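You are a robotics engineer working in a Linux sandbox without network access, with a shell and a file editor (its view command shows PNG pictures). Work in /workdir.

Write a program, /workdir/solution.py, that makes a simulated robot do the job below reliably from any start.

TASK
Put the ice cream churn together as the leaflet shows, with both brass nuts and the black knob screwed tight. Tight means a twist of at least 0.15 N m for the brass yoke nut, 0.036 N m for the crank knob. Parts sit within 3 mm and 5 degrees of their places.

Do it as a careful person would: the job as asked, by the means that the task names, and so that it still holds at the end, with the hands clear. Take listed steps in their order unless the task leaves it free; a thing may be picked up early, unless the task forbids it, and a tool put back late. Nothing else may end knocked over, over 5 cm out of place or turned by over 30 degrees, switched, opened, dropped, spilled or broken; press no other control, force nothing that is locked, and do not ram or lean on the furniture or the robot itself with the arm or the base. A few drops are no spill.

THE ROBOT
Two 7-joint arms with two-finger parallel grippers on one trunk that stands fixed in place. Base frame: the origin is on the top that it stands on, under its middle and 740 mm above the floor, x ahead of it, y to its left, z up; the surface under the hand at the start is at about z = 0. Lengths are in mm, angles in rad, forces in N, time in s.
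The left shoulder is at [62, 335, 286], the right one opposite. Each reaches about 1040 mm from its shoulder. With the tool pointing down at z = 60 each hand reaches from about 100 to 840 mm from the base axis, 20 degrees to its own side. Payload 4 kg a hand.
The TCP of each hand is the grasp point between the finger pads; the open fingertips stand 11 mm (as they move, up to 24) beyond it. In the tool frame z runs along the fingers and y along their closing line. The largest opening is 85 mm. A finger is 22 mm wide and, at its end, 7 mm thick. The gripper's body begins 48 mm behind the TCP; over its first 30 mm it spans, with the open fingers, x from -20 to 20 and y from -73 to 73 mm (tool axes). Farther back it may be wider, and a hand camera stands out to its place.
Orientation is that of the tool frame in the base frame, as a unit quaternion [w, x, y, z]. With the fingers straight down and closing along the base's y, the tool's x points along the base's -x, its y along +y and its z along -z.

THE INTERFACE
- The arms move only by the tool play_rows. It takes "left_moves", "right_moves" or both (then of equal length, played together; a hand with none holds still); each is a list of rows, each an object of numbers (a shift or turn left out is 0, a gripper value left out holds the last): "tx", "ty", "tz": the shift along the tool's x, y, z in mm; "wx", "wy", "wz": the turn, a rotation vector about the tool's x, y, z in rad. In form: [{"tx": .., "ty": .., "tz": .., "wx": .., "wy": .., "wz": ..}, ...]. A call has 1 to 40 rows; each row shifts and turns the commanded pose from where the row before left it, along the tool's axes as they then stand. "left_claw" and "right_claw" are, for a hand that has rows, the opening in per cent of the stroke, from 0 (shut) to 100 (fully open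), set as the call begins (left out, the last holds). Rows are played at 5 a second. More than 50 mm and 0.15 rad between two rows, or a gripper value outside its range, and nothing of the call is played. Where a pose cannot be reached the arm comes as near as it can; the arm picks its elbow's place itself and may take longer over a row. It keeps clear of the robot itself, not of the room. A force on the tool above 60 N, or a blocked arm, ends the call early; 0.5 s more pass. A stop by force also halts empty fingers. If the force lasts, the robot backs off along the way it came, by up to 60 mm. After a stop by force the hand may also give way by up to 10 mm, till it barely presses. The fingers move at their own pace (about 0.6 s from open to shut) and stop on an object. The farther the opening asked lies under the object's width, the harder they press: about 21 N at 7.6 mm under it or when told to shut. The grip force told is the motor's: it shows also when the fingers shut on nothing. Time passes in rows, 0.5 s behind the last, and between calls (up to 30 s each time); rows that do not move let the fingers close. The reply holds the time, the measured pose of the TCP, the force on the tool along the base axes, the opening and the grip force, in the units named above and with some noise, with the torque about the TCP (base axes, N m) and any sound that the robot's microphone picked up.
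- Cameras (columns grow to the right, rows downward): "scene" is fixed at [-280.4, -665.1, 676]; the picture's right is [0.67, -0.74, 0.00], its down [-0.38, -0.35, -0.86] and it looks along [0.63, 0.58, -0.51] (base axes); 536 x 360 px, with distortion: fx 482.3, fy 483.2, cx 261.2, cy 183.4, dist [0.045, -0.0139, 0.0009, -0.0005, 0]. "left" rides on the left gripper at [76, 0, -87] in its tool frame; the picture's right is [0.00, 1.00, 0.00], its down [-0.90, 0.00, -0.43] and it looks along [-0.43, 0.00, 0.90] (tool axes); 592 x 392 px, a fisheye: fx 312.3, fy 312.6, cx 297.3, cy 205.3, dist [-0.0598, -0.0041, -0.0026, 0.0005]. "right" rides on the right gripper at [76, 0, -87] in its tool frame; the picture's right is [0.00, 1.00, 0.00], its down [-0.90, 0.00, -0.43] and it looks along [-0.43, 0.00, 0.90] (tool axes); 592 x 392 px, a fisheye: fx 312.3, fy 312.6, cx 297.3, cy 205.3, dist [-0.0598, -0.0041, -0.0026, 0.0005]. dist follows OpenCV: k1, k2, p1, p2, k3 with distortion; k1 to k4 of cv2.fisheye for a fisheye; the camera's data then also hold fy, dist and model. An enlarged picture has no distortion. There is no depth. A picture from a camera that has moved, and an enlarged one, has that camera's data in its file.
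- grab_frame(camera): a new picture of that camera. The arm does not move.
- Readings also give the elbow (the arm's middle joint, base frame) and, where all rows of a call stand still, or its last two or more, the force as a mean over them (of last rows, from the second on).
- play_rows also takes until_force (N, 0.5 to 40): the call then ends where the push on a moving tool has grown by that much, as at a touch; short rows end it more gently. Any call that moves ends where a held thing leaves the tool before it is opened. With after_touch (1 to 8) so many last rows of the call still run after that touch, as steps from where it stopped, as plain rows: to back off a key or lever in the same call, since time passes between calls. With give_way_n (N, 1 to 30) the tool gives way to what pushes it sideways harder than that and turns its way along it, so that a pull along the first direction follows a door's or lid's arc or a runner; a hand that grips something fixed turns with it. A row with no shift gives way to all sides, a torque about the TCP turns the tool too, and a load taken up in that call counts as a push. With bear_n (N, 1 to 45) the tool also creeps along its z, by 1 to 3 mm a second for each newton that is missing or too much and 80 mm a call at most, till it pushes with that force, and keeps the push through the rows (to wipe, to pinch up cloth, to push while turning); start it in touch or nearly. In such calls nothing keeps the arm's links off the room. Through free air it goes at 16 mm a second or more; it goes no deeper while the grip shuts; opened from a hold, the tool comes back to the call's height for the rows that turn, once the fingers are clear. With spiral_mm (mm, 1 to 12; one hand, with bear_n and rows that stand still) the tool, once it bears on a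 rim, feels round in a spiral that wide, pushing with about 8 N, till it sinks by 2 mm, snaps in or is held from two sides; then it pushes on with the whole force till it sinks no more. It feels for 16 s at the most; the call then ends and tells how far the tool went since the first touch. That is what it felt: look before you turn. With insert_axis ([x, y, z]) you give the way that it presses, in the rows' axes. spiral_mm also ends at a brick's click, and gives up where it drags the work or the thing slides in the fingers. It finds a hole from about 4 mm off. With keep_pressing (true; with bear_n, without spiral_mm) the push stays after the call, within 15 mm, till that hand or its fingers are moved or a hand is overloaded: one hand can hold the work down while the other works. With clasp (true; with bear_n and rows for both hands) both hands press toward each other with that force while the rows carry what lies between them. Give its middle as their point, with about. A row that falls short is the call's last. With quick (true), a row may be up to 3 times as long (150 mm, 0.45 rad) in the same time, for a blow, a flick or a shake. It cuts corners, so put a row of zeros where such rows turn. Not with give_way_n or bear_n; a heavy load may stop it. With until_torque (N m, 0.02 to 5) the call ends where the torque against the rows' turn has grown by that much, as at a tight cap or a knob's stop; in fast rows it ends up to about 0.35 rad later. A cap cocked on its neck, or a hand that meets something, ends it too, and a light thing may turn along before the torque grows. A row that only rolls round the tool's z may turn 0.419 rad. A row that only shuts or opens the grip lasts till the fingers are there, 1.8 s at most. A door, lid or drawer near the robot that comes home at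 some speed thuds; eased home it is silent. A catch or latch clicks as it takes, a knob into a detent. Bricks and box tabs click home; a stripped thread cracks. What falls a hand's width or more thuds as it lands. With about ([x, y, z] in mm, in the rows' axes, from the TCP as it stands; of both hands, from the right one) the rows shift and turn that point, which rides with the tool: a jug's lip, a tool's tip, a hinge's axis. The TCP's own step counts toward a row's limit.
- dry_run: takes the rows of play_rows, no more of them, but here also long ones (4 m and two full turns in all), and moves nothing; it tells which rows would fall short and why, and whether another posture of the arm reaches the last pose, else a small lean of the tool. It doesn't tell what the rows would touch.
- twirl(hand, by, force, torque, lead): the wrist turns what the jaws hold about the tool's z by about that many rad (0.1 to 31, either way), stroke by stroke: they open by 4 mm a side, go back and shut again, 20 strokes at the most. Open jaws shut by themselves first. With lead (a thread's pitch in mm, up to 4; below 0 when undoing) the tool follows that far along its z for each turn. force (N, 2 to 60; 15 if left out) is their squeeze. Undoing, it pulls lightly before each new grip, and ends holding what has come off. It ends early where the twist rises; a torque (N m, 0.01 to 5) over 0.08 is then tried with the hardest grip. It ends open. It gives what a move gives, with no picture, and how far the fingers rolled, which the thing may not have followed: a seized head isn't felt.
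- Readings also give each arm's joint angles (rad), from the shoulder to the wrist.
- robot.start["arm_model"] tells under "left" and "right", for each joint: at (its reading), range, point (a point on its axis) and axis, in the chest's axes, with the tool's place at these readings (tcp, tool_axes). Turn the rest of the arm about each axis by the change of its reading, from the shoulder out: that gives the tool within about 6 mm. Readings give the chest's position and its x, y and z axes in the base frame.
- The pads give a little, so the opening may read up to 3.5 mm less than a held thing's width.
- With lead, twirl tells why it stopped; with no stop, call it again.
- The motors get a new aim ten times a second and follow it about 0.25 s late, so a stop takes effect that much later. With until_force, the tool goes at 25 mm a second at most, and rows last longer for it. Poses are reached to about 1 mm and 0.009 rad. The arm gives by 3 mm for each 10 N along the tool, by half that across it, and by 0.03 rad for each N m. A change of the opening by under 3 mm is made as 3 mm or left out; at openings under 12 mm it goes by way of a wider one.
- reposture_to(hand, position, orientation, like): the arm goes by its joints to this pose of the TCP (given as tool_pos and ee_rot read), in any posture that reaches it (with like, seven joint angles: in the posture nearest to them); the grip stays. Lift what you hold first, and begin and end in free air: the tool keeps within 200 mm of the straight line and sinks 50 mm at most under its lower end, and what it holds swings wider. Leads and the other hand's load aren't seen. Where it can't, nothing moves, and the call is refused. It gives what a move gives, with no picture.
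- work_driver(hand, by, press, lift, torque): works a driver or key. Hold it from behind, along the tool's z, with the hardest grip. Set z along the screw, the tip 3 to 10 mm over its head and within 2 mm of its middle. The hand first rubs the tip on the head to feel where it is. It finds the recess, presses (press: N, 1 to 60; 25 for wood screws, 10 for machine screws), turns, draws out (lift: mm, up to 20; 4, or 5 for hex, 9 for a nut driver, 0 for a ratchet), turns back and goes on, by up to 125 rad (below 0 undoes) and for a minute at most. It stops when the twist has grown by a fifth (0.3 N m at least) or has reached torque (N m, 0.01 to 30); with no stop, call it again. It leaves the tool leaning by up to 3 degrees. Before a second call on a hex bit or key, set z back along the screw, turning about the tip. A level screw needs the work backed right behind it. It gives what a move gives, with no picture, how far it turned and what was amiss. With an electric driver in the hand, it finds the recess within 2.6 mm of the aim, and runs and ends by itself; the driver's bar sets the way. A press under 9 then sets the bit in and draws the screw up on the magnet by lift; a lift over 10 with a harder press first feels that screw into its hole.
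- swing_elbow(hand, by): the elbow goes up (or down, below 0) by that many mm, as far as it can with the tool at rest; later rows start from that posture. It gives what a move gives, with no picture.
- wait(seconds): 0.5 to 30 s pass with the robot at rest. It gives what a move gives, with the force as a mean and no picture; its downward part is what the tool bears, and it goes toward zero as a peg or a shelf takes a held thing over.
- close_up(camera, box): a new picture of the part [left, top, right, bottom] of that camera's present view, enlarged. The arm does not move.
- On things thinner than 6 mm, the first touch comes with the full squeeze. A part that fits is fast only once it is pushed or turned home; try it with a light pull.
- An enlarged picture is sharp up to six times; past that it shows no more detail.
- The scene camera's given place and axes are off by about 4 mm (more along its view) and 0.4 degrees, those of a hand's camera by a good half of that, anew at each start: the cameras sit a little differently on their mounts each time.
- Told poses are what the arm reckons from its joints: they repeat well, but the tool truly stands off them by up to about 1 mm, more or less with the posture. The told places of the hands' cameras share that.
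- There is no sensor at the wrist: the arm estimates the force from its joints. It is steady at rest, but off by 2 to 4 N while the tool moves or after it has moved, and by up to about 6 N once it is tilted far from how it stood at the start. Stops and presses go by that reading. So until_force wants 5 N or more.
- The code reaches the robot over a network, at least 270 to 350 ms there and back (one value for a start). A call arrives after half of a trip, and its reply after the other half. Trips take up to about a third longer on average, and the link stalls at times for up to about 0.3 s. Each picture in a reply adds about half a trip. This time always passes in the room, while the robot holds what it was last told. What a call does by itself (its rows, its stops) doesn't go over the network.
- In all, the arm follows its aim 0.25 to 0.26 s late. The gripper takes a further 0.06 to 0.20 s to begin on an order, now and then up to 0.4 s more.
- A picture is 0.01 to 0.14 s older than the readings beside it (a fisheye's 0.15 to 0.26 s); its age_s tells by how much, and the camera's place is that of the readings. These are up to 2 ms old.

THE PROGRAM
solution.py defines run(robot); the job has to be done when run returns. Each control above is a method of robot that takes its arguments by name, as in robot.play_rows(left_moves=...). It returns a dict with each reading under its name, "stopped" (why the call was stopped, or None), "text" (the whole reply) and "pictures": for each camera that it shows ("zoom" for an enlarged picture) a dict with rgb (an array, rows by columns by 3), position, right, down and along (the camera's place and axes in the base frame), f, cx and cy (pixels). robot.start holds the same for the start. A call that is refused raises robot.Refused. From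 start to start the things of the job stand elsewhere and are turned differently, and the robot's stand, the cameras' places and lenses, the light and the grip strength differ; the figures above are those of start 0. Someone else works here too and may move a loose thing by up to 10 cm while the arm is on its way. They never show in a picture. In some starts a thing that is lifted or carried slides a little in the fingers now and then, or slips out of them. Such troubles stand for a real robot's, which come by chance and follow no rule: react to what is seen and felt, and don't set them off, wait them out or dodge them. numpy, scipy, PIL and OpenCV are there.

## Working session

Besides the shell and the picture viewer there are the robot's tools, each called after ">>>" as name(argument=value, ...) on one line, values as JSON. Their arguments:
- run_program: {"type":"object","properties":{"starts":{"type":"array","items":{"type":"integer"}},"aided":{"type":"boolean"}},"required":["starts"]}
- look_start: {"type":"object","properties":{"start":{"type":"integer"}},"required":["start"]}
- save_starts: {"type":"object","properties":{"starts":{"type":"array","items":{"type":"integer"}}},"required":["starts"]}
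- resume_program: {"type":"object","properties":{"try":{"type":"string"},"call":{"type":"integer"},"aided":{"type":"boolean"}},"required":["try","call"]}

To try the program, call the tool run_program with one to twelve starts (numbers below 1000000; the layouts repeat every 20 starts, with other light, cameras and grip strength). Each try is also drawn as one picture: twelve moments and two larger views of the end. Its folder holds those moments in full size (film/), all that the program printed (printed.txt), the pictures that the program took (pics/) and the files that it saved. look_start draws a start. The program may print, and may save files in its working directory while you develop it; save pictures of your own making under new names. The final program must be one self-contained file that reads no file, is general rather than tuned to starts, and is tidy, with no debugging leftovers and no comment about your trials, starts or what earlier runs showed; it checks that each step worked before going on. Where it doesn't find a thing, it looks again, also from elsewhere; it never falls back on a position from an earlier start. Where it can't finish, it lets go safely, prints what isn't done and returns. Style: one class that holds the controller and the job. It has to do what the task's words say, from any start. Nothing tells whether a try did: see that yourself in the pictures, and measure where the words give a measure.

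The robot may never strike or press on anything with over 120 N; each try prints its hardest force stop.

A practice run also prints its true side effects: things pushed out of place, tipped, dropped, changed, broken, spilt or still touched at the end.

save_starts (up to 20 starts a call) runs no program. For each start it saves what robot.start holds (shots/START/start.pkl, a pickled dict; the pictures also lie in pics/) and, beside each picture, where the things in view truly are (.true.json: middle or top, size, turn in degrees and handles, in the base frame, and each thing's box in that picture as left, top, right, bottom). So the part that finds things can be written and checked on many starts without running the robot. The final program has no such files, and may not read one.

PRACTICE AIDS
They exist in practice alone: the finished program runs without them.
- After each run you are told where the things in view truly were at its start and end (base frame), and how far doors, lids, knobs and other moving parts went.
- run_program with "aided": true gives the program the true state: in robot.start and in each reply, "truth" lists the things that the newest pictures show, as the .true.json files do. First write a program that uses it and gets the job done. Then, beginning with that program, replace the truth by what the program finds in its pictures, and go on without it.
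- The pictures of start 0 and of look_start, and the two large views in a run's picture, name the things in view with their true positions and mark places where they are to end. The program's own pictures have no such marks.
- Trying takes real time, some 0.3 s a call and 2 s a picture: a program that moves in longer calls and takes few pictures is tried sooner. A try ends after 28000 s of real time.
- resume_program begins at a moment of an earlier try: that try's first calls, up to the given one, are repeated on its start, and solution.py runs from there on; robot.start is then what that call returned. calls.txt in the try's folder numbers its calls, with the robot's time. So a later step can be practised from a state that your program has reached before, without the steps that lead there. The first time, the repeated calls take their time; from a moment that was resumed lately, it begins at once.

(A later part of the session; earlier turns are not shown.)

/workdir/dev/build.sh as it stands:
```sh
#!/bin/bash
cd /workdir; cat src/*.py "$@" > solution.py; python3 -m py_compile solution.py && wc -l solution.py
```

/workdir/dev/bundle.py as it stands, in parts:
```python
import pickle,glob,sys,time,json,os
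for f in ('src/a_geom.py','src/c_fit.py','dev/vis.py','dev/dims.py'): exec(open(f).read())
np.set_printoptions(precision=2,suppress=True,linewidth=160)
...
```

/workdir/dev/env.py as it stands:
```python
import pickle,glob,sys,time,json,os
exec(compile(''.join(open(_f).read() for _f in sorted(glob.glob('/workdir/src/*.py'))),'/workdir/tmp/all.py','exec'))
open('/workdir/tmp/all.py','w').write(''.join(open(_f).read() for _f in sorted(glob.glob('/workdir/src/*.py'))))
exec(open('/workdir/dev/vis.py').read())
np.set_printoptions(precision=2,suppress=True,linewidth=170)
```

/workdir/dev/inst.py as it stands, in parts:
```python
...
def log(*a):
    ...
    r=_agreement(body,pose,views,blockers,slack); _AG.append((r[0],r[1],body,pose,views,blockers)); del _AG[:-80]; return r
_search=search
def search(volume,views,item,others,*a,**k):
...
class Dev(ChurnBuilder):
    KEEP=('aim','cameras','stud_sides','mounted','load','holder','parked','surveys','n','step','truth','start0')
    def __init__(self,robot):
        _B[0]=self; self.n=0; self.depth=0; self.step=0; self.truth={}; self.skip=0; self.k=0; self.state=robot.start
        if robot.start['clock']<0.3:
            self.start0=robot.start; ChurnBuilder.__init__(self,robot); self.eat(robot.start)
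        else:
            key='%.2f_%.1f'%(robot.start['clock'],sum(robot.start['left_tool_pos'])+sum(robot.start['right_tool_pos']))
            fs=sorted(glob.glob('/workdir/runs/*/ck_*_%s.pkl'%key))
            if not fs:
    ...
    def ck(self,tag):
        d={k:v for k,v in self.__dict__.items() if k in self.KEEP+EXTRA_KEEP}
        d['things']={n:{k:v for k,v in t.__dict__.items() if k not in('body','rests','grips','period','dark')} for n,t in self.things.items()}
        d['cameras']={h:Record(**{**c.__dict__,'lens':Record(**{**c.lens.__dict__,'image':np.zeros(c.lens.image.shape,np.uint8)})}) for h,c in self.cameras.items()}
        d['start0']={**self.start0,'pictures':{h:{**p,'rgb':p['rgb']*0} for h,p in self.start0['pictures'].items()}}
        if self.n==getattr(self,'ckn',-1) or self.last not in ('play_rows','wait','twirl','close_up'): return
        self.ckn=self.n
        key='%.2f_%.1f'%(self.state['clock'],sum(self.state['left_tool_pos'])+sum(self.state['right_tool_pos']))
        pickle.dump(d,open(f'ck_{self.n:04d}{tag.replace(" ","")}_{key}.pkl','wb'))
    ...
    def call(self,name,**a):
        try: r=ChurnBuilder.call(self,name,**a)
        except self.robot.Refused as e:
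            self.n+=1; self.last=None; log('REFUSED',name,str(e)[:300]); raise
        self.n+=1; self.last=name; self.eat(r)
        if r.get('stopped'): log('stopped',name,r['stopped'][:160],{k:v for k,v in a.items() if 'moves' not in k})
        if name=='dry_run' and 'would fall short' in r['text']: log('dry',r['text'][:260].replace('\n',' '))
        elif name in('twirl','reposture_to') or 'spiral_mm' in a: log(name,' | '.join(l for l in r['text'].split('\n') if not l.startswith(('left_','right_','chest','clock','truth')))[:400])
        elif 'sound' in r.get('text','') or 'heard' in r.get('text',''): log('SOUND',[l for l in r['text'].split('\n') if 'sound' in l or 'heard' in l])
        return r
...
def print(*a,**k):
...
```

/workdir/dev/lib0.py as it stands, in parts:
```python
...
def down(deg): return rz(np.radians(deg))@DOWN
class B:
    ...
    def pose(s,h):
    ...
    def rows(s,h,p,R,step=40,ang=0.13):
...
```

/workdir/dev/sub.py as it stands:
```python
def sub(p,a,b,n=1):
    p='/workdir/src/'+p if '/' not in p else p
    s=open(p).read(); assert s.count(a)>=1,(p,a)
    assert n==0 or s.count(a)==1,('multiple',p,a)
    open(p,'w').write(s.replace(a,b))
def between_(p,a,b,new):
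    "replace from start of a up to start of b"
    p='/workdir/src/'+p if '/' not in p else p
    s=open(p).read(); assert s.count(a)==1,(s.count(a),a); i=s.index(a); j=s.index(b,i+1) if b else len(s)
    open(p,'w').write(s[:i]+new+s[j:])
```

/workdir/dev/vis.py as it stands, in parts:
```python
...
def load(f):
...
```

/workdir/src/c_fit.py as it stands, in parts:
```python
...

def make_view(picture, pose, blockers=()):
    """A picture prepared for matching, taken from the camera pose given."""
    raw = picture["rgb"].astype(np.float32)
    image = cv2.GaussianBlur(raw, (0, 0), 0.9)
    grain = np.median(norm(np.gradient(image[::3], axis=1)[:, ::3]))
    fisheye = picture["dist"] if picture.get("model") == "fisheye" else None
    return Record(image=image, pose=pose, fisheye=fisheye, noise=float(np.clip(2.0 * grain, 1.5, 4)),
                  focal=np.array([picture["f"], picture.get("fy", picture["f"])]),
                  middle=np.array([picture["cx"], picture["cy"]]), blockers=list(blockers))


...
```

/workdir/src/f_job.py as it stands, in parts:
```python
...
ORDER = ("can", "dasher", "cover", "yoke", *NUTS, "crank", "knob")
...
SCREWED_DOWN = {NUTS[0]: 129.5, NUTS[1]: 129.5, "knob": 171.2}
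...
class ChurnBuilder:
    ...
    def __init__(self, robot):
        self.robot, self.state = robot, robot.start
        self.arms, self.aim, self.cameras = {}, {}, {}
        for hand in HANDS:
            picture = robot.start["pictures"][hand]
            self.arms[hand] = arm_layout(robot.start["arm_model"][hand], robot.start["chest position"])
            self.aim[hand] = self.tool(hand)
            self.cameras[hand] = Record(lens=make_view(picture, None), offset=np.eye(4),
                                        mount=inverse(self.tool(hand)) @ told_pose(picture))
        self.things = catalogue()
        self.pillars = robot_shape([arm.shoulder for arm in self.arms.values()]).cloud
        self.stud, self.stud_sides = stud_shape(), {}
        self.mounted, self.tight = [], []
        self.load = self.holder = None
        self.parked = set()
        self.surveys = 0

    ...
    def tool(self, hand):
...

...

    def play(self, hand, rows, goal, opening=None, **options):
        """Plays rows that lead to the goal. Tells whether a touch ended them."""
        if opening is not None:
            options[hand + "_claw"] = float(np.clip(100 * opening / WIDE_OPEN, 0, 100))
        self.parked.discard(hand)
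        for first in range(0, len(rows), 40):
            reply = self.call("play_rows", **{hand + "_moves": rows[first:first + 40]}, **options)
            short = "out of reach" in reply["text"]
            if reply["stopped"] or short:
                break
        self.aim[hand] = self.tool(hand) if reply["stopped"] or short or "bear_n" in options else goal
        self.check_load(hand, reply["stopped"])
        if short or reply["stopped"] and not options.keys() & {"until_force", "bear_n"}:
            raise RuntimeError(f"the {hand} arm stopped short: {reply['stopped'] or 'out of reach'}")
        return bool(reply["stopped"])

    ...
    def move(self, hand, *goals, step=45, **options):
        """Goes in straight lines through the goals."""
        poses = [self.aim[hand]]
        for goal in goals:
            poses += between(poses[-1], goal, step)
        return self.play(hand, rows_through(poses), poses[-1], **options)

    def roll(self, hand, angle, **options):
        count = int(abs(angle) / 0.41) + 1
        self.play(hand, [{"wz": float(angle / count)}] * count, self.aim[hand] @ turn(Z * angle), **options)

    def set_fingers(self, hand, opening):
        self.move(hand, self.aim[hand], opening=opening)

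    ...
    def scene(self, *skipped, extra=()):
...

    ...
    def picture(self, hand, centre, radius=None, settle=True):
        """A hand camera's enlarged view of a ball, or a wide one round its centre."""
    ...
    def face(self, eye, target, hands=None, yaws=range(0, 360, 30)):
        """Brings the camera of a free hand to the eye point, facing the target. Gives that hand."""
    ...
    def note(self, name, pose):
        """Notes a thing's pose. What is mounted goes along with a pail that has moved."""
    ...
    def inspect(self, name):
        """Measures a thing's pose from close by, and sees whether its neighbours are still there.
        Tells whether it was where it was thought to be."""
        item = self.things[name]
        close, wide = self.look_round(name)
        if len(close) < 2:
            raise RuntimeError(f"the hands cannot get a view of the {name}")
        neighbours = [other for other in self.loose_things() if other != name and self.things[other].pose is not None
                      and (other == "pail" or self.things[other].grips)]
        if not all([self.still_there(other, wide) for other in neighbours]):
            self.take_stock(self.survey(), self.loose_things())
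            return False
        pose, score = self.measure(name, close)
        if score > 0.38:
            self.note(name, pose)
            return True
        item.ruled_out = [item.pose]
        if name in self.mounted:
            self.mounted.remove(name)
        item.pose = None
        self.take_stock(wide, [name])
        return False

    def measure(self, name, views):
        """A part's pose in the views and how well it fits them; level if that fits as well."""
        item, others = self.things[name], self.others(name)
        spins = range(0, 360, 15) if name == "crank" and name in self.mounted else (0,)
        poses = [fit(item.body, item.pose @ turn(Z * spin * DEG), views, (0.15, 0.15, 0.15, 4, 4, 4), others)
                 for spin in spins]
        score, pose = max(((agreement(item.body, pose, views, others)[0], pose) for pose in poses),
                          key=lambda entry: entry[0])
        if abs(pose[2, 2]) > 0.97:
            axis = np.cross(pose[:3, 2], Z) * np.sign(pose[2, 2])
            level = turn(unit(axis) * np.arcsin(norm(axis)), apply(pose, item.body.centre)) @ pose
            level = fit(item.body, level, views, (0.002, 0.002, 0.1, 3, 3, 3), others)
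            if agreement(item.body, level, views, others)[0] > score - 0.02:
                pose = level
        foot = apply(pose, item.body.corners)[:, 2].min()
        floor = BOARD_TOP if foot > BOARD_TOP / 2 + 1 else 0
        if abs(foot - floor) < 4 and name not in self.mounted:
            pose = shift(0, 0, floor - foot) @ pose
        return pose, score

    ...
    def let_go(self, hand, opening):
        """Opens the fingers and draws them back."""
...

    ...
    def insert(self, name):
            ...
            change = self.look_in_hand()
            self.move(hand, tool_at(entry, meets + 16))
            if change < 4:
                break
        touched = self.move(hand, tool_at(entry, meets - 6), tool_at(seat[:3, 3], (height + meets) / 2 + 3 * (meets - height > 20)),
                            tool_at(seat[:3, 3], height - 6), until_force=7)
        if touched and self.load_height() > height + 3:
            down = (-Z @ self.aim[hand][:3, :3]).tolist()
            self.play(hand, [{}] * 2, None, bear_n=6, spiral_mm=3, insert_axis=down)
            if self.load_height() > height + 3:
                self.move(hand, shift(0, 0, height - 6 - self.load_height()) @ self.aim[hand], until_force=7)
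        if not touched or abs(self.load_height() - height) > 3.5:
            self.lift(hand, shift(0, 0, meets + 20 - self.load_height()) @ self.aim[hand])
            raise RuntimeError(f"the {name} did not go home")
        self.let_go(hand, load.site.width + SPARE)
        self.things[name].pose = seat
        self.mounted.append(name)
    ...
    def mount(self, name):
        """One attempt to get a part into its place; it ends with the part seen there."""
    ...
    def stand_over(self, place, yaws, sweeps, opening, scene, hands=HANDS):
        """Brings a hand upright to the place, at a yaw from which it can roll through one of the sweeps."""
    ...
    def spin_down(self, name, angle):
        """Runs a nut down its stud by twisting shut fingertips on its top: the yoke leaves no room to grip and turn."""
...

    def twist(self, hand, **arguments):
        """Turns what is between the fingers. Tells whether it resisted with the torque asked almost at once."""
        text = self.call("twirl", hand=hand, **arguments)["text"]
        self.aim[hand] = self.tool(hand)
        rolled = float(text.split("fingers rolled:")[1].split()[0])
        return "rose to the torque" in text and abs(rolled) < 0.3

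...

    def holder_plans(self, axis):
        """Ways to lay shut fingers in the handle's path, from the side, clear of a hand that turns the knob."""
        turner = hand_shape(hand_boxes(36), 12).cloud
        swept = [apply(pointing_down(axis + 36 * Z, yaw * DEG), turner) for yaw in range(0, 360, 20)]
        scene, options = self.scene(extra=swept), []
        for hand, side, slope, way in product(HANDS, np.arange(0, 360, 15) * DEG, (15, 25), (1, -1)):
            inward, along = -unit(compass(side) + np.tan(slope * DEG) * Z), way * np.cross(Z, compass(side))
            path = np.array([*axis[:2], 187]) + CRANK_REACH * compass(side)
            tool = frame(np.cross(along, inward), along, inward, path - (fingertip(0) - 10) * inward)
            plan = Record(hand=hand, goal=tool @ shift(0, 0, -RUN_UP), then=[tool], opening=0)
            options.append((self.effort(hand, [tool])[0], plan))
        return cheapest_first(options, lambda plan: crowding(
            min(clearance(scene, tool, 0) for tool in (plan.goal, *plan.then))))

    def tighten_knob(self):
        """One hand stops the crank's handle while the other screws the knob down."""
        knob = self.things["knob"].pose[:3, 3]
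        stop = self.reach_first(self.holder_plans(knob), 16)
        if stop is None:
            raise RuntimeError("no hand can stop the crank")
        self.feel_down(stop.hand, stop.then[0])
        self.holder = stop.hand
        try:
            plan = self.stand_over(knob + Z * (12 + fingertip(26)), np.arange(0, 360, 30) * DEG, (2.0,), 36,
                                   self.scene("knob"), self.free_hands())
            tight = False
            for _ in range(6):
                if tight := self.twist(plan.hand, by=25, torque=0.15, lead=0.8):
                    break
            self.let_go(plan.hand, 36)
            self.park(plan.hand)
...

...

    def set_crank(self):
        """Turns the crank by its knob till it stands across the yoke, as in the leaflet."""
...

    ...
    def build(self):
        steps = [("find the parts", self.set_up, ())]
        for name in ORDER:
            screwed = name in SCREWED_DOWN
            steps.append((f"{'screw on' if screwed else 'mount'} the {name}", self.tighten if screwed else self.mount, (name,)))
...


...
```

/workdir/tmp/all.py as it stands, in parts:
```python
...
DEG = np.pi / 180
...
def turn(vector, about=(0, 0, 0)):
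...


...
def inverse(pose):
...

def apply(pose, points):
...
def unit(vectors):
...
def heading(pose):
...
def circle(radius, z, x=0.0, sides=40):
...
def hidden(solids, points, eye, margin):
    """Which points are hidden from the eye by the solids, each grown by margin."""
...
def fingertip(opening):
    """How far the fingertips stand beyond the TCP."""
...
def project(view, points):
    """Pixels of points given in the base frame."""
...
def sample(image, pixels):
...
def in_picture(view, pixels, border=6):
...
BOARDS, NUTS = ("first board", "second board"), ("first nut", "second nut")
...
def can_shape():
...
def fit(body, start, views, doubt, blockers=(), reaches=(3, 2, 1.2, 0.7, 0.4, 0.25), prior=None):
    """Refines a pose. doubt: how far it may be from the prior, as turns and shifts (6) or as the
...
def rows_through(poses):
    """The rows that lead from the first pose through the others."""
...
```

View /workdir/tmp/v.png

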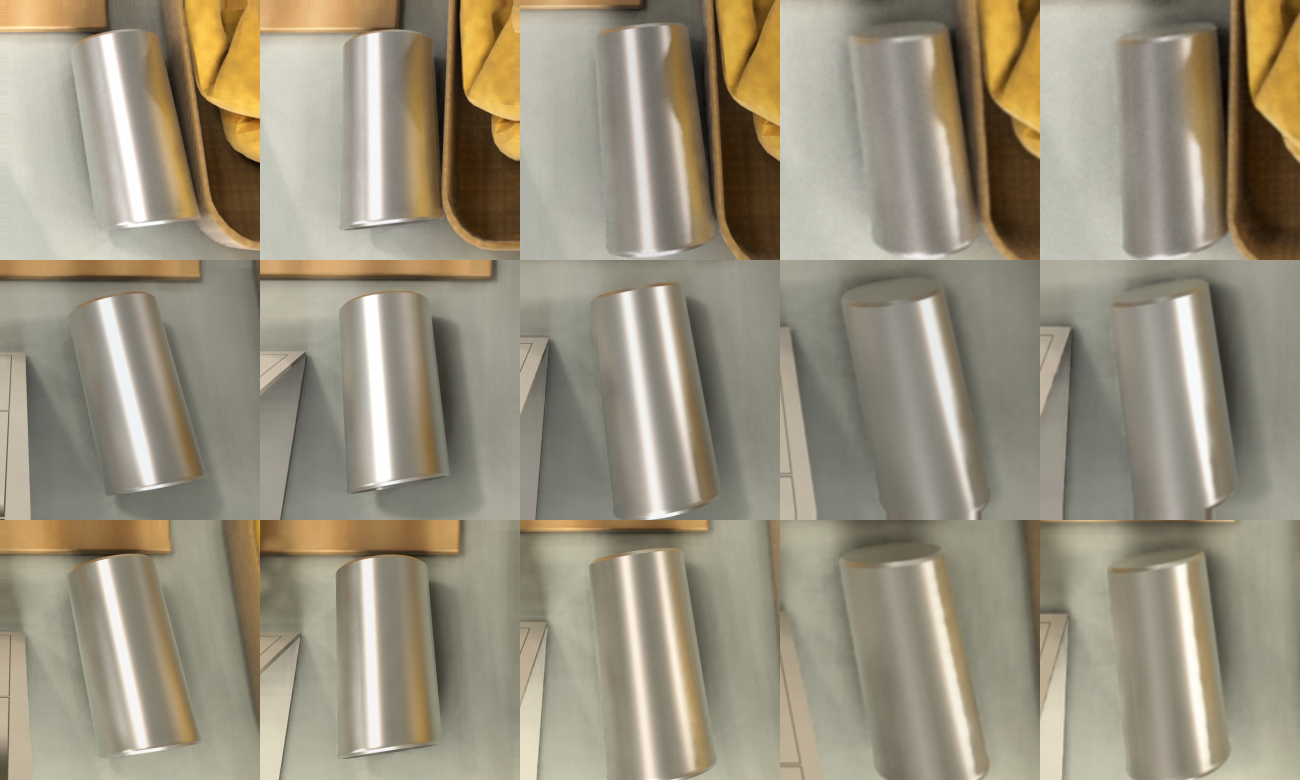

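```bash
cd /workdir; cat > tmp/t2.py <<'E'
exec(open('/workdir/dev/env.py').read())
def st(P,h,v):
    disc=np.vstack([circle(r,h,sides=24) for r in (6,12,17,21)])
    sh=sample(v.image,project(v,apply(P,disc))[None]).mean(-1)
    return '%.2f/%.2f'%(sh.std()/sh.mean(),sh.mean()/np.median(v.image.mean(-1)))
for s in (0,1,3,6,7,11,12,13,16,17):
  P=pickle.load(open(f'tmp/poses{s}.pkl','rb'))['can']; c=apply(P,(0,0,54))
  ws=[load(f) for f in sorted(glob.glob(f'runs/024_start{s}/[sc]_*.pkl'))]
  ws=[w for w in ws if in_picture(w,project(w,c[None]),40)[0]]
  ws.sort(key=lambda w:-abs(unit(w.pose[:3,3]-c)@P[:3,2]))
  o=[]
  for v in ws[:3]:
    Q=fit(can_shape(),P,[v],(.01,.01,.01,3,3,.5)); k=unit(v.pose[:3,3]-c)@P[:3,2]
    o.append('%.2f: '%k+st(Q,108 if k>0 else 0,v))
  print(s,o)
E
python3 tmp/t2.py
```

```text
0 ['0.99: 0.33/0.54', '0.97: 0.35/0.59', '0.95: 0.37/0.61']
1 ['1.00: 0.30/0.53', '0.96: 0.30/0.43', '0.95: 0.35/0.50']
3 ['-0.27: 0.04/0.72', '-0.23: 0.12/0.83']
6 ['-0.31: 0.02/0.88', '-0.26: 0.02/0.92']
7 ['1.00: 0.19/0.64', '0.95: 0.33/0.53', '0.94: 0.28/0.42']
11 ['-0.29: 0.05/0.69', '-0.24: 0.08/0.77']
12 ['1.00: 0.23/0.59', '0.96: 0.25/0.32', '0.94: 0.20/0.38']
13 ['1.00: 0.31/0.67', '0.94: 0.29/0.45', '0.93: 0.22/0.36']
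16 ['0.99: 0.28/0.55', '0.96: 0.44/0.65', '0.95: 0.35/0.48']
17 ['0.99: 0.30/0.85', '0.95: 0.32/0.48']
```

```bash
cd /workdir; cp -r src tmp/src_v1; python3 - <<'E'
exec(open('/workdir/dev/sub.py').read())
f='f_job.py'
sub(f,'self.arms, self.aim, self.cameras = {}, {}, {}','self.arms, self.cameras = {}, {}')
sub(f,'            self.aim[hand] = self.tool(hand)\n            self.cameras','            self.cameras')
sub(f,'''    def play(self, hand, rows, goal, opening=None, **options):
        """Plays rows that lead to the goal. Tells whether a touch ended them."""''','''    def play(self, hand, rows, opening=None, **options):
        """Plays rows. Tells whether a touch ended them."""''')
sub(f,'''        self.aim[hand] = self.tool(hand) if reply["stopped"] or short or "bear_n" in options else goal\n''','')
sub(f,'rows_through(poses), poses[-1], **options','rows_through(poses), **options')
sub(f,'count, self.aim[hand] @ turn(Z * angle), **options','count, **options')
sub(f,'self.move(hand, self.aim[hand], opening=opening)','self.play(hand, [{}], opening)')
sub(f,'        self.aim[hand] = self.tool(hand)\n','',0)
sub(f,'[{}] * 2, None, bear_n','[{}] * 2, bear_n')
s=open('src/'+f).read()
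import re
s=re.sub(r'self\.aim\[([a-z_.]+)\]',r'self.tool(\1)',s); open('src/'+f,'w').write(s)
sub(f,'self.mounted, self.tight = [], []','self.mounted = []')
sub(f,'''            self.note(name, pose)
            return True
        item.ruled_out''','''            self.note(name, pose)
            if name == "can" and name not in self.mounted:
                self.find_mouth(close)
            return True
        item.ruled_out''')
sub(f,'''    def measure(self, name, views):''','''    def find_mouth(self, views):
        """Tells the can's ends apart: their outlines are alike, but the closed one looks plain."""
        can, others = self.things["can"], self.others("can")
        disc = np.vstack([circle(radius, 108, sides=24) for radius in (6, 12, 17, 21)])
        ways = sorted((can.pose, can.pose @ turn(X * np.pi, 54 * Z)), key=lambda pose: pose[0, 2] - 3 * pose[2, 2])
        for pose, other in (ways, ways[::-1]):
            if pose[2, 2] < 0.8:
                end = apply(pose, 108 * Z)
                hand = self.face(end + 220 * pose[:3, 2] + 300 * Z, end)
                views = [self.picture(hand, end, 80)] if hand else []
            contrasts = [contrast(view, apply(fit(can.body, pose, [view], (0.01, 0.01, 0.01, 2, 2, 1), others), disc), others)
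                         for view in views]
            if any(contrasts):
                can.pose = pose if max(contrasts) > 0.14 else other
                return

    def measure(self, name, views):''')
sub('c_fit.py','''def make_view(''','''def contrast(view, points, blockers):
    """How uneven the picture is at the points; 0 if most of them are hidden."""
    count = len(points)
    for body, pose, margin in (*blockers, *view.blockers):
        back = inverse(pose)
        points = points[~hidden(body.solids, apply(back, points), apply(back, view.pose[:3, 3]), margin + 4)]
    if len(points) < count / 2:
        return 0.0
    shades = sample(view.image, project(view, points)[None]).mean(-1)
    return shades.std() / shades.mean()


def make_view(''')
between_(f,'    def twist(','    def holder_plans','''    def twist(self, hand, tries, start=None, **arguments):
        """Turns what is between the fingers, each time from the start pose if one is given.
        Tells whether it resisted with the torque asked twice running."""
        stops = 0
        for _ in range(tries):
            stops = stops + 1 if "rose to the torque" in self.call("twirl", hand=hand, **arguments)["text"] else 0
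            if start is not None:
                self.move(hand, start)
            if stops == 2:
                break
        return stops == 2

    def tighten_nut(self, name):
        item = self.things[name]
        for torque in (0.26, 0.26, 0.22, 0.2):
            if item.pose[2, 3] > SCREWED_DOWN[name] + 2 or torque < 0.26:
                self.spin_down(name, 52 if item.pose[2, 3] > SCREWED_DOWN[name] + 4 else 14)
            place = apply(item.pose, Z * (5 + fingertip(27)))
            yaws = heading(self.things["pail"].pose) + np.array([15, 195]) * DEG
            plan = self.stand_over(place, yaws, (0.65,), 38, self.scene(name, "yoke", "pail"))
            tight = self.twist(plan.hand, 7, plan.goal, by=0.5, torque=torque, lead=1)
            self.let_go(plan.hand, 38)
            if tight:
                return
        raise RuntimeError(f"the {name} does not come tight")

''')
sub(f,'''            tight = False
            for _ in range(6):
                if tight := self.twist(plan.hand, by=25, torque=0.15, lead=0.8):
                    break
''','''            tight = self.twist(plan.hand, 12, by=25, torque=0.15, lead=0.8)
''')
sub(f,'''    def set_crank(self):''','''    def retighten(self, name):
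        """Tries a nut again: it may have eased as the other one drew the yoke down."""
        if self.things[name].pose is None or name not in self.mounted:
            self.mount(name)
        self.tighten_nut(name)

    def set_crank(self):''') if 0 else None
sub(f,'''        for name in ORDER:
            screwed''','''        for name in (*ORDER[:6], NUTS[0], *ORDER[6:]):
            screwed''')
i='/workdir/dev/inst.py'
sub(i,"KEEP=('aim',","KEEP=(")
sub(i,"        if r.get('stopped'): log(","        if 'out of reach' in r.get('text','') and name!='dry_run': log('REACH',[l for l in r['text'].split('\\n') if 'out of reach' in l])\n        if r.get('stopped'): log(")
sub(i,"('left_','right_','chest','clock','truth')","('left_','right_','chest','clock','truth','head pan','stops so')")
sub(i,"_search=search","""_contrast=contrast
def contrast(v,p,b):
    r=_contrast(v,p,b); log('contrast %.3f'%r)
    if unit(v.pose[:3,3]-p.mean(0))[2]<.9: cv2.imwrite(f'o{_B[0].n:04d}_mouth.jpg',v.image[::-1,::-1,::-1])
    return r
_search=search""")
E
grep -n "aim" src/*.py; dev/build.sh dev/inst.py
```

```text
1879 solution.py
```

>>> run_program(starts=[0,1,3,6,7,10,11,12,13,16,17,18], aided=true)

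```text
start 0: the simulator could not run this start; take another

start 1: the simulator could not run this start; take another

start 3: the simulator could not run this start; take another

start 6: the simulator could not run this start; take another

start 7: the program ran to its end; ended at 2443 s after 1121 calls; force stops 0; side effects: none; picture: runs/026_start7/film.png
truly, at the start (base frame, mm): ice cream pail middle [366.0, 52.0, 72.0], turned -178.0 degrees; cream can middle [409.0, 375.0, 63.0], turned -153.0 degrees; ice cream dasher middle [380.0, 252.0, 92.0], turned 144.0 degrees; can cover middle [232.0, 357.0, 17.0], turned -23.0 degrees; churn yoke middle [401.0, -272.0, 23.0], turned 160.0 degrees; ice cream crank middle [464.0, -150.0, 30.0], turned 168.0 degrees; brass yoke nut middle [268.0, 236.0, 18.0], turned 159.0 degrees; brass yoke nut middle [376.0, -182.0, 18.0], turned -131.0 degrees; crank knob middle [313.0, -91.0, 24.0], turned -7.0 degrees; right churn board middle [355.0, -175.0, 5.0], turned -90.0 degrees; left churn board middle [357.0, 299.0, 5.0], turned -96.0 degrees; churn leaflet middle [615.0, 60.0, 133.0], turned -90.0 degrees; small yellow t-shirt middle [483.0, 529.0, 38.0], its own corners (two of the hem, then the upper outer ends) [[483.0, 518.0, 27.0], [497.0, 536.0, 5.0], [424.0, 552.0, 5.0], [565.0, 570.0, 7.0]], the middle of its top edge [490.0, 591.0, 5.0], 18% lying open
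truly, at the end (base frame, mm): ice cream pail middle [366.0, 52.0, 72.0], turned -178.0 degrees; cream can middle [365.0, 52.0, 68.0], turned -156.0 degrees; ice cream dasher middle [366.0, 52.0, 102.0], turned -94.0 degrees; can cover middle [366.0, 52.0, 128.0], turned 109.0 degrees; churn yoke middle [366.0, 52.0, 142.0], turned -177.0 degrees; ice cream crank middle [367.0, 25.0, 180.0], turned -88.0 degrees; brass yoke nut middle [278.0, 48.0, 138.0], turned 160.0 degrees; brass yoke nut middle [454.0, 55.0, 138.0], turned 106.0 degrees; crank knob middle [366.0, 52.0, 186.0], turned -114.0 degrees; small yellow t-shirt middle [483.0, 529.0, 38.0], its own corners (two of the hem, then the upper outer ends) [[483.0, 518.0, 27.0], [497.0, 536.0, 5.0], [424.0, 552.0, 5.0], [565.0, 570.0, 7.0]], the middle of its top edge [490.0, 591.0, 5.0], 18% lying open; ironing basket middle [480.0, 537.0, 23.0], turned 0.0 degrees
Setback: the cover slipped out of the fingers.
Setback: the knob did not go home.
Setback: the knob did not go home.
The churn is put together.
calls 1121 clock 2442.8 real 3101

start 10: the simulator could not run this start; take another

start 11: the simulator could not run this start; take another

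start 12: the program did not end by itself; ended at 182 s after 110 calls; force stops 0; side effects: none; picture: runs/026_start12/film.png
truly, at the start (base frame, mm): ice cream pail middle [193.0, 87.0, 72.0], turned -9.0 degrees; cream can middle [324.0, 314.0, 63.0], turned -136.0 degrees; ice cream dasher middle [358.0, 103.0, 19.0], turned 0.0 degrees; can cover middle [219.0, 346.0, 21.0], turned -87.0 degrees; churn yoke middle [260.0, -255.0, 27.0], turned -2.0 degrees; ice cream crank middle [348.0, -163.0, 30.0], turned 150.0 degrees; brass yoke nut middle [201.0, 254.0, 18.0], turned -177.0 degrees; brass yoke nut middle [205.0, -95.0, 18.0], turned 167.0 degrees; crank knob middle [232.0, -195.0, 24.0], turned -48.0 degrees; churn leaflet middle [515.0, 60.0, 133.0], turned -90.0 degrees; right churn board middle [261.0, -195.0, 5.0], turned -92.0 degrees; left churn board middle [266.0, 303.0, 5.0], turned -87.0 degrees; small yellow t-shirt middle [383.0, 530.0, 38.0], its own corners (two of the hem, then the upper outer ends) [[383.0, 518.0, 27.0], [397.0, 536.0, 5.0], [324.0, 552.0, 5.0], [465.0, 570.0, 7.0]], the middle of its top edge [390.0, 591.0, 5.0], 18% lying open; ironing basket middle [380.0, 537.0, 23.0], turned 0.0 degrees
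truly, at the end (base frame, mm): ice cream pail middle [193.0, 87.0, 72.0], turned -9.0 degrees; cream can middle [324.0, 314.0, 63.0], turned -136.0 degrees; ice cream dasher middle [358.0, 103.0, 19.0], turned 0.0 degrees; can cover middle [219.0, 346.0, 21.0], turned -87.0 degrees; churn yoke middle [260.0, -255.0, 27.0], turned -2.0 degrees; ice cream crank middle [348.0, -163.0, 30.0], turned 150.0 degrees; brass yoke nut middle [201.0, 254.0, 18.0], turned -177.0 degrees; brass yoke nut middle [205.0, -95.0, 18.0], turned 167.0 degrees; crank knob middle [232.0, -195.0, 24.0], turned -48.0 degrees; left churn board middle [266.0, 303.0, 5.0], turned -87.0 degrees; small yellow t-shirt middle [383.0, 530.0, 38.0], its own corners (two of the hem, then the upper outer ends) [[383.0, 518.0, 27.0], [397.0, 536.0, 5.0], [324.0, 552.0, 5.0], [465.0, 570.0, 7.0]], the middle of its top edge [390.0, 591.0, 5.0], 18% lying open; churn leaflet middle [515.0, 60.0, 133.0], turned -90.0 degrees; ironing basket middle [380.0, 537.0, 23.0], turned 0.0 degrees; right churn board middle [261.0, -195.0, 5.0], turned -92.0 degrees

start 13: the program did not end by itself; ended at 179 s after 110 calls; force stops 0; side effects: none; picture: runs/026_start13/film.png
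truly, at the start (base frame, mm): ice cream pail middle [273.0, 49.0, 72.0], turned 9.0 degrees; cream can middle [308.0, 294.0, 63.0], turned 36.0 degrees; ice cream dasher middle [376.0, 96.0, 25.0], turned -176.0 degrees; can cover middle [192.0, 362.0, 21.0], turned -169.0 degrees; churn yoke middle [315.0, -262.0, 23.0], turned -80.0 degrees; ice cream crank middle [340.0, -75.0, 30.0], turned -2.0 degrees; brass yoke nut middle [205.0, 288.0, 18.0], turned 86.0 degrees; brass yoke nut middle [244.0, -94.0, 18.0], turned 116.0 degrees; crank knob middle [188.0, -161.0, 24.0], turned 39.0 degrees; churn leaflet middle [522.0, 59.0, 133.0], turned -90.0 degrees; left churn board middle [262.0, 299.0, 5.0], turned -87.0 degrees; small yellow t-shirt middle [383.0, 529.0, 38.0], its own corners (two of the hem, then the upper outer ends) [[383.0, 518.0, 27.0], [397.0, 536.0, 5.0], [324.0, 552.0, 5.0], [465.0, 570.0, 7.0]], the middle of its top edge [390.0, 591.0, 5.0], 18% lying open; right churn board middle [262.0, -167.0, 5.0], turned -84.0 degrees; ironing basket middle [380.0, 537.0, 23.0], turned 0.0 degrees
truly, at the end (base frame, mm): ice cream pail middle [273.0, 49.0, 72.0], turned 9.0 degrees; cream can middle [308.0, 294.0, 63.0], turned 36.0 degrees; ice cream dasher middle [376.0, 96.0, 25.0], turned -176.0 degrees; can cover middle [192.0, 362.0, 21.0], turned -169.0 degrees; churn yoke middle [315.0, -262.0, 23.0], turned -80.0 degrees; ice cream crank middle [340.0, -75.0, 30.0], turned -2.0 degrees; brass yoke nut middle [205.0, 288.0, 18.0], turned 86.0 degrees; brass yoke nut middle [244.0, -94.0, 18.0], turned 116.0 degrees; crank knob middle [188.0, -161.0, 24.0], turned 39.0 degrees; churn leaflet middle [522.0, 59.0, 133.0], turned -90.0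 degrees; right churn board middle [262.0, -167.0, 5.0], turned -84.0 degrees; small yellow t-shirt middle [383.0, 529.0, 38.0], its own corners (two of the hem, then the upper outer ends) [[383.0, 518.0, 27.0], [397.0, 536.0, 5.0], [324.0, 552.0, 5.0], [465.0, 570.0, 7.0]], the middle of its top edge [390.0, 591.0, 5.0], 18% lying open; left churn board middle [262.0, 299.0, 5.0], turned -87.0 degrees; ironing basket middle [380.0, 537.0, 23.0], turned 0.0 degrees

start 16: the simulator could not run this start; take another

start 17: the simulator could not run this start; take another

start 18: the simulator could not run this start; take another
```

```bash
cd /workdir; free -m; nproc; cat /sys/fs/cgroup/memory.max /sys/fs/cgroup/memory.peak /sys/fs/cgroup/memory.events /sys/fs/cgroup/cpu.max 2>/dev/null; df -h /workdir /tmp | cat; du -sh runs; ls -d runs/026*; for s in 12 13; do tail -4 runs/026_start$s/log.txt | cut -c1-200; tail -5 runs/026_start$s/printed.txt; ls -la --time-style=full-iso runs/026_start$s | head -20; done; ps aux --sort=-rss | head -5 | cut -c1-200
```

```text
               total        used        free      shared  buff/cache   available
Mem:            3984         344        3585          13         277        3639
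Swap:              0           0           0
2
Filesystem      Size  Used Avail Use% Mounted on
/dev/vda        252G  3.6G   78G   5% /
/dev/vda        252G  3.6G   78G   5% /
2.0G	runs
runs/026_start0
runs/026_start1
runs/026_start10
runs/026_start11
runs/026_start12
runs/026_start13
runs/026_start16
runs/026_start17
runs/026_start18
runs/026_start3
runs/026_start6
runs/026_start7
[67 96s r122]   search leaflet (421.5,61.9,0.7 l0.1 h-1) 0.70 err[ 3.   0.7 -0.2] ttilt0 tyaw-90.0
[67 96s r122]  take_stock -> gone ['pail', 'leaflet']
[110 181s r232]   search leaflet (419.8,58.6,0.8 l0.2 h-0) 0.86 err[ 1.7 -1.4 -0.4] ttilt0 tyaw-90.0
[110 181s r560]   search basket (382.5,540.7,-0.3 l0.0 h0) 0.78 err[ 2.5  3.7 31.7] ttilt0 tyaw0.0
total 1852
drwxr-xr-x  4 agent agent    4096 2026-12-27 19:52:01.111967541 +0000 .
drwxr-xr-x 61 agent agent    4096 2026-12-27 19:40:08.703933483 +0000 ..
-rw-r--r--  1 agent agent    2075 1970-01-01 00:00:00.000000000 +0000 calls.txt
drwxr-xr-x  2 agent agent    4096 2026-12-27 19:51:44.791966761 +0000 film
-rw-r--r--  1 agent agent 1766069 1970-01-01 00:00:00.000000000 +0000 film.png
-rw-r--r--  1 agent agent     511 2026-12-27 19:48:12.687956621 +0000 log.txt
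drwxr-xr-x  2 agent agent    4096 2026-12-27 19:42:10.616605764 +0000 pics
-rw-r--r--  1 agent agent       0 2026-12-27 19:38:52.214133781 +0000 printed.txt
-rw-r--r--  1 agent agent   95398 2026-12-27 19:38:51.915280166 +0000 solution.py
[67 96s r118]   search leaflet (426.4,69.9,0.3 l0.1 h-0) 0.68 err[ 0.9 10.5 -0.6] ttilt0 tyaw-90.0
[67 96s r118]  take_stock -> gone ['pail', 'leaflet']
[110 179s r219]   search leaflet (426.8,57.0,0.3 l0.0 h0) 0.83 err[ 1.4 -1.5 -0.7] ttilt0 tyaw-90.0
[110 179s r228]   search basket (380.8,541.0,-0.3 l0.0 h-0) 0.68 err[ 0.8  4.  31.7] ttilt0 tyaw0.0
total 1684
drwxr-xr-x  4 agent agent    4096 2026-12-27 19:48:07.407956369 +0000 .
drwxr-xr-x 61 agent agent    4096 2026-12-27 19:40:08.703933483 +0000 ..
-rw-r--r--  1 agent agent    2075 1970-01-01 00:00:00.000000000 +0000 calls.txt
drwxr-xr-x  2 agent agent    4096 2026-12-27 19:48:06.799956339 +0000 film
-rw-r--r--  1 agent agent 1601234 1970-01-01 00:00:00.000000000 +0000 film.png
-rw-r--r--  1 agent agent     509 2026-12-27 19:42:40.895940759 +0000 log.txt
drwxr-xr-x  2 agent agent    4096 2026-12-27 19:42:05.777610313 +0000 pics
-rw-r--r--  1 agent agent       0 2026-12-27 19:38:52.273827940 +0000 printed.txt
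-rw-r--r--  1 agent agent   95398 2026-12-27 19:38:51.961332575 +0000 solution.py
USER       PID %CPU %MEM    VSZ   RSS TTY      STAT START   TIME COMMAND
root         1  0.4  0.3  65688 13524 ?        S<Ll 16:20   1:10 /process_api --firecracker-init --addr 0.0.0.0:2024 --max-ws-buffer-size 32768 --block-local-connections --log-vsock-port 5002 --contro
agent     1341  0.0  0.1   7112  4236 ?        R    20:32   0:00 ps aux --sort=-rss
agent     1320  0.0  0.0   6144  3372 ?        S    20:32   0:00 bash /dev/fd/3
```

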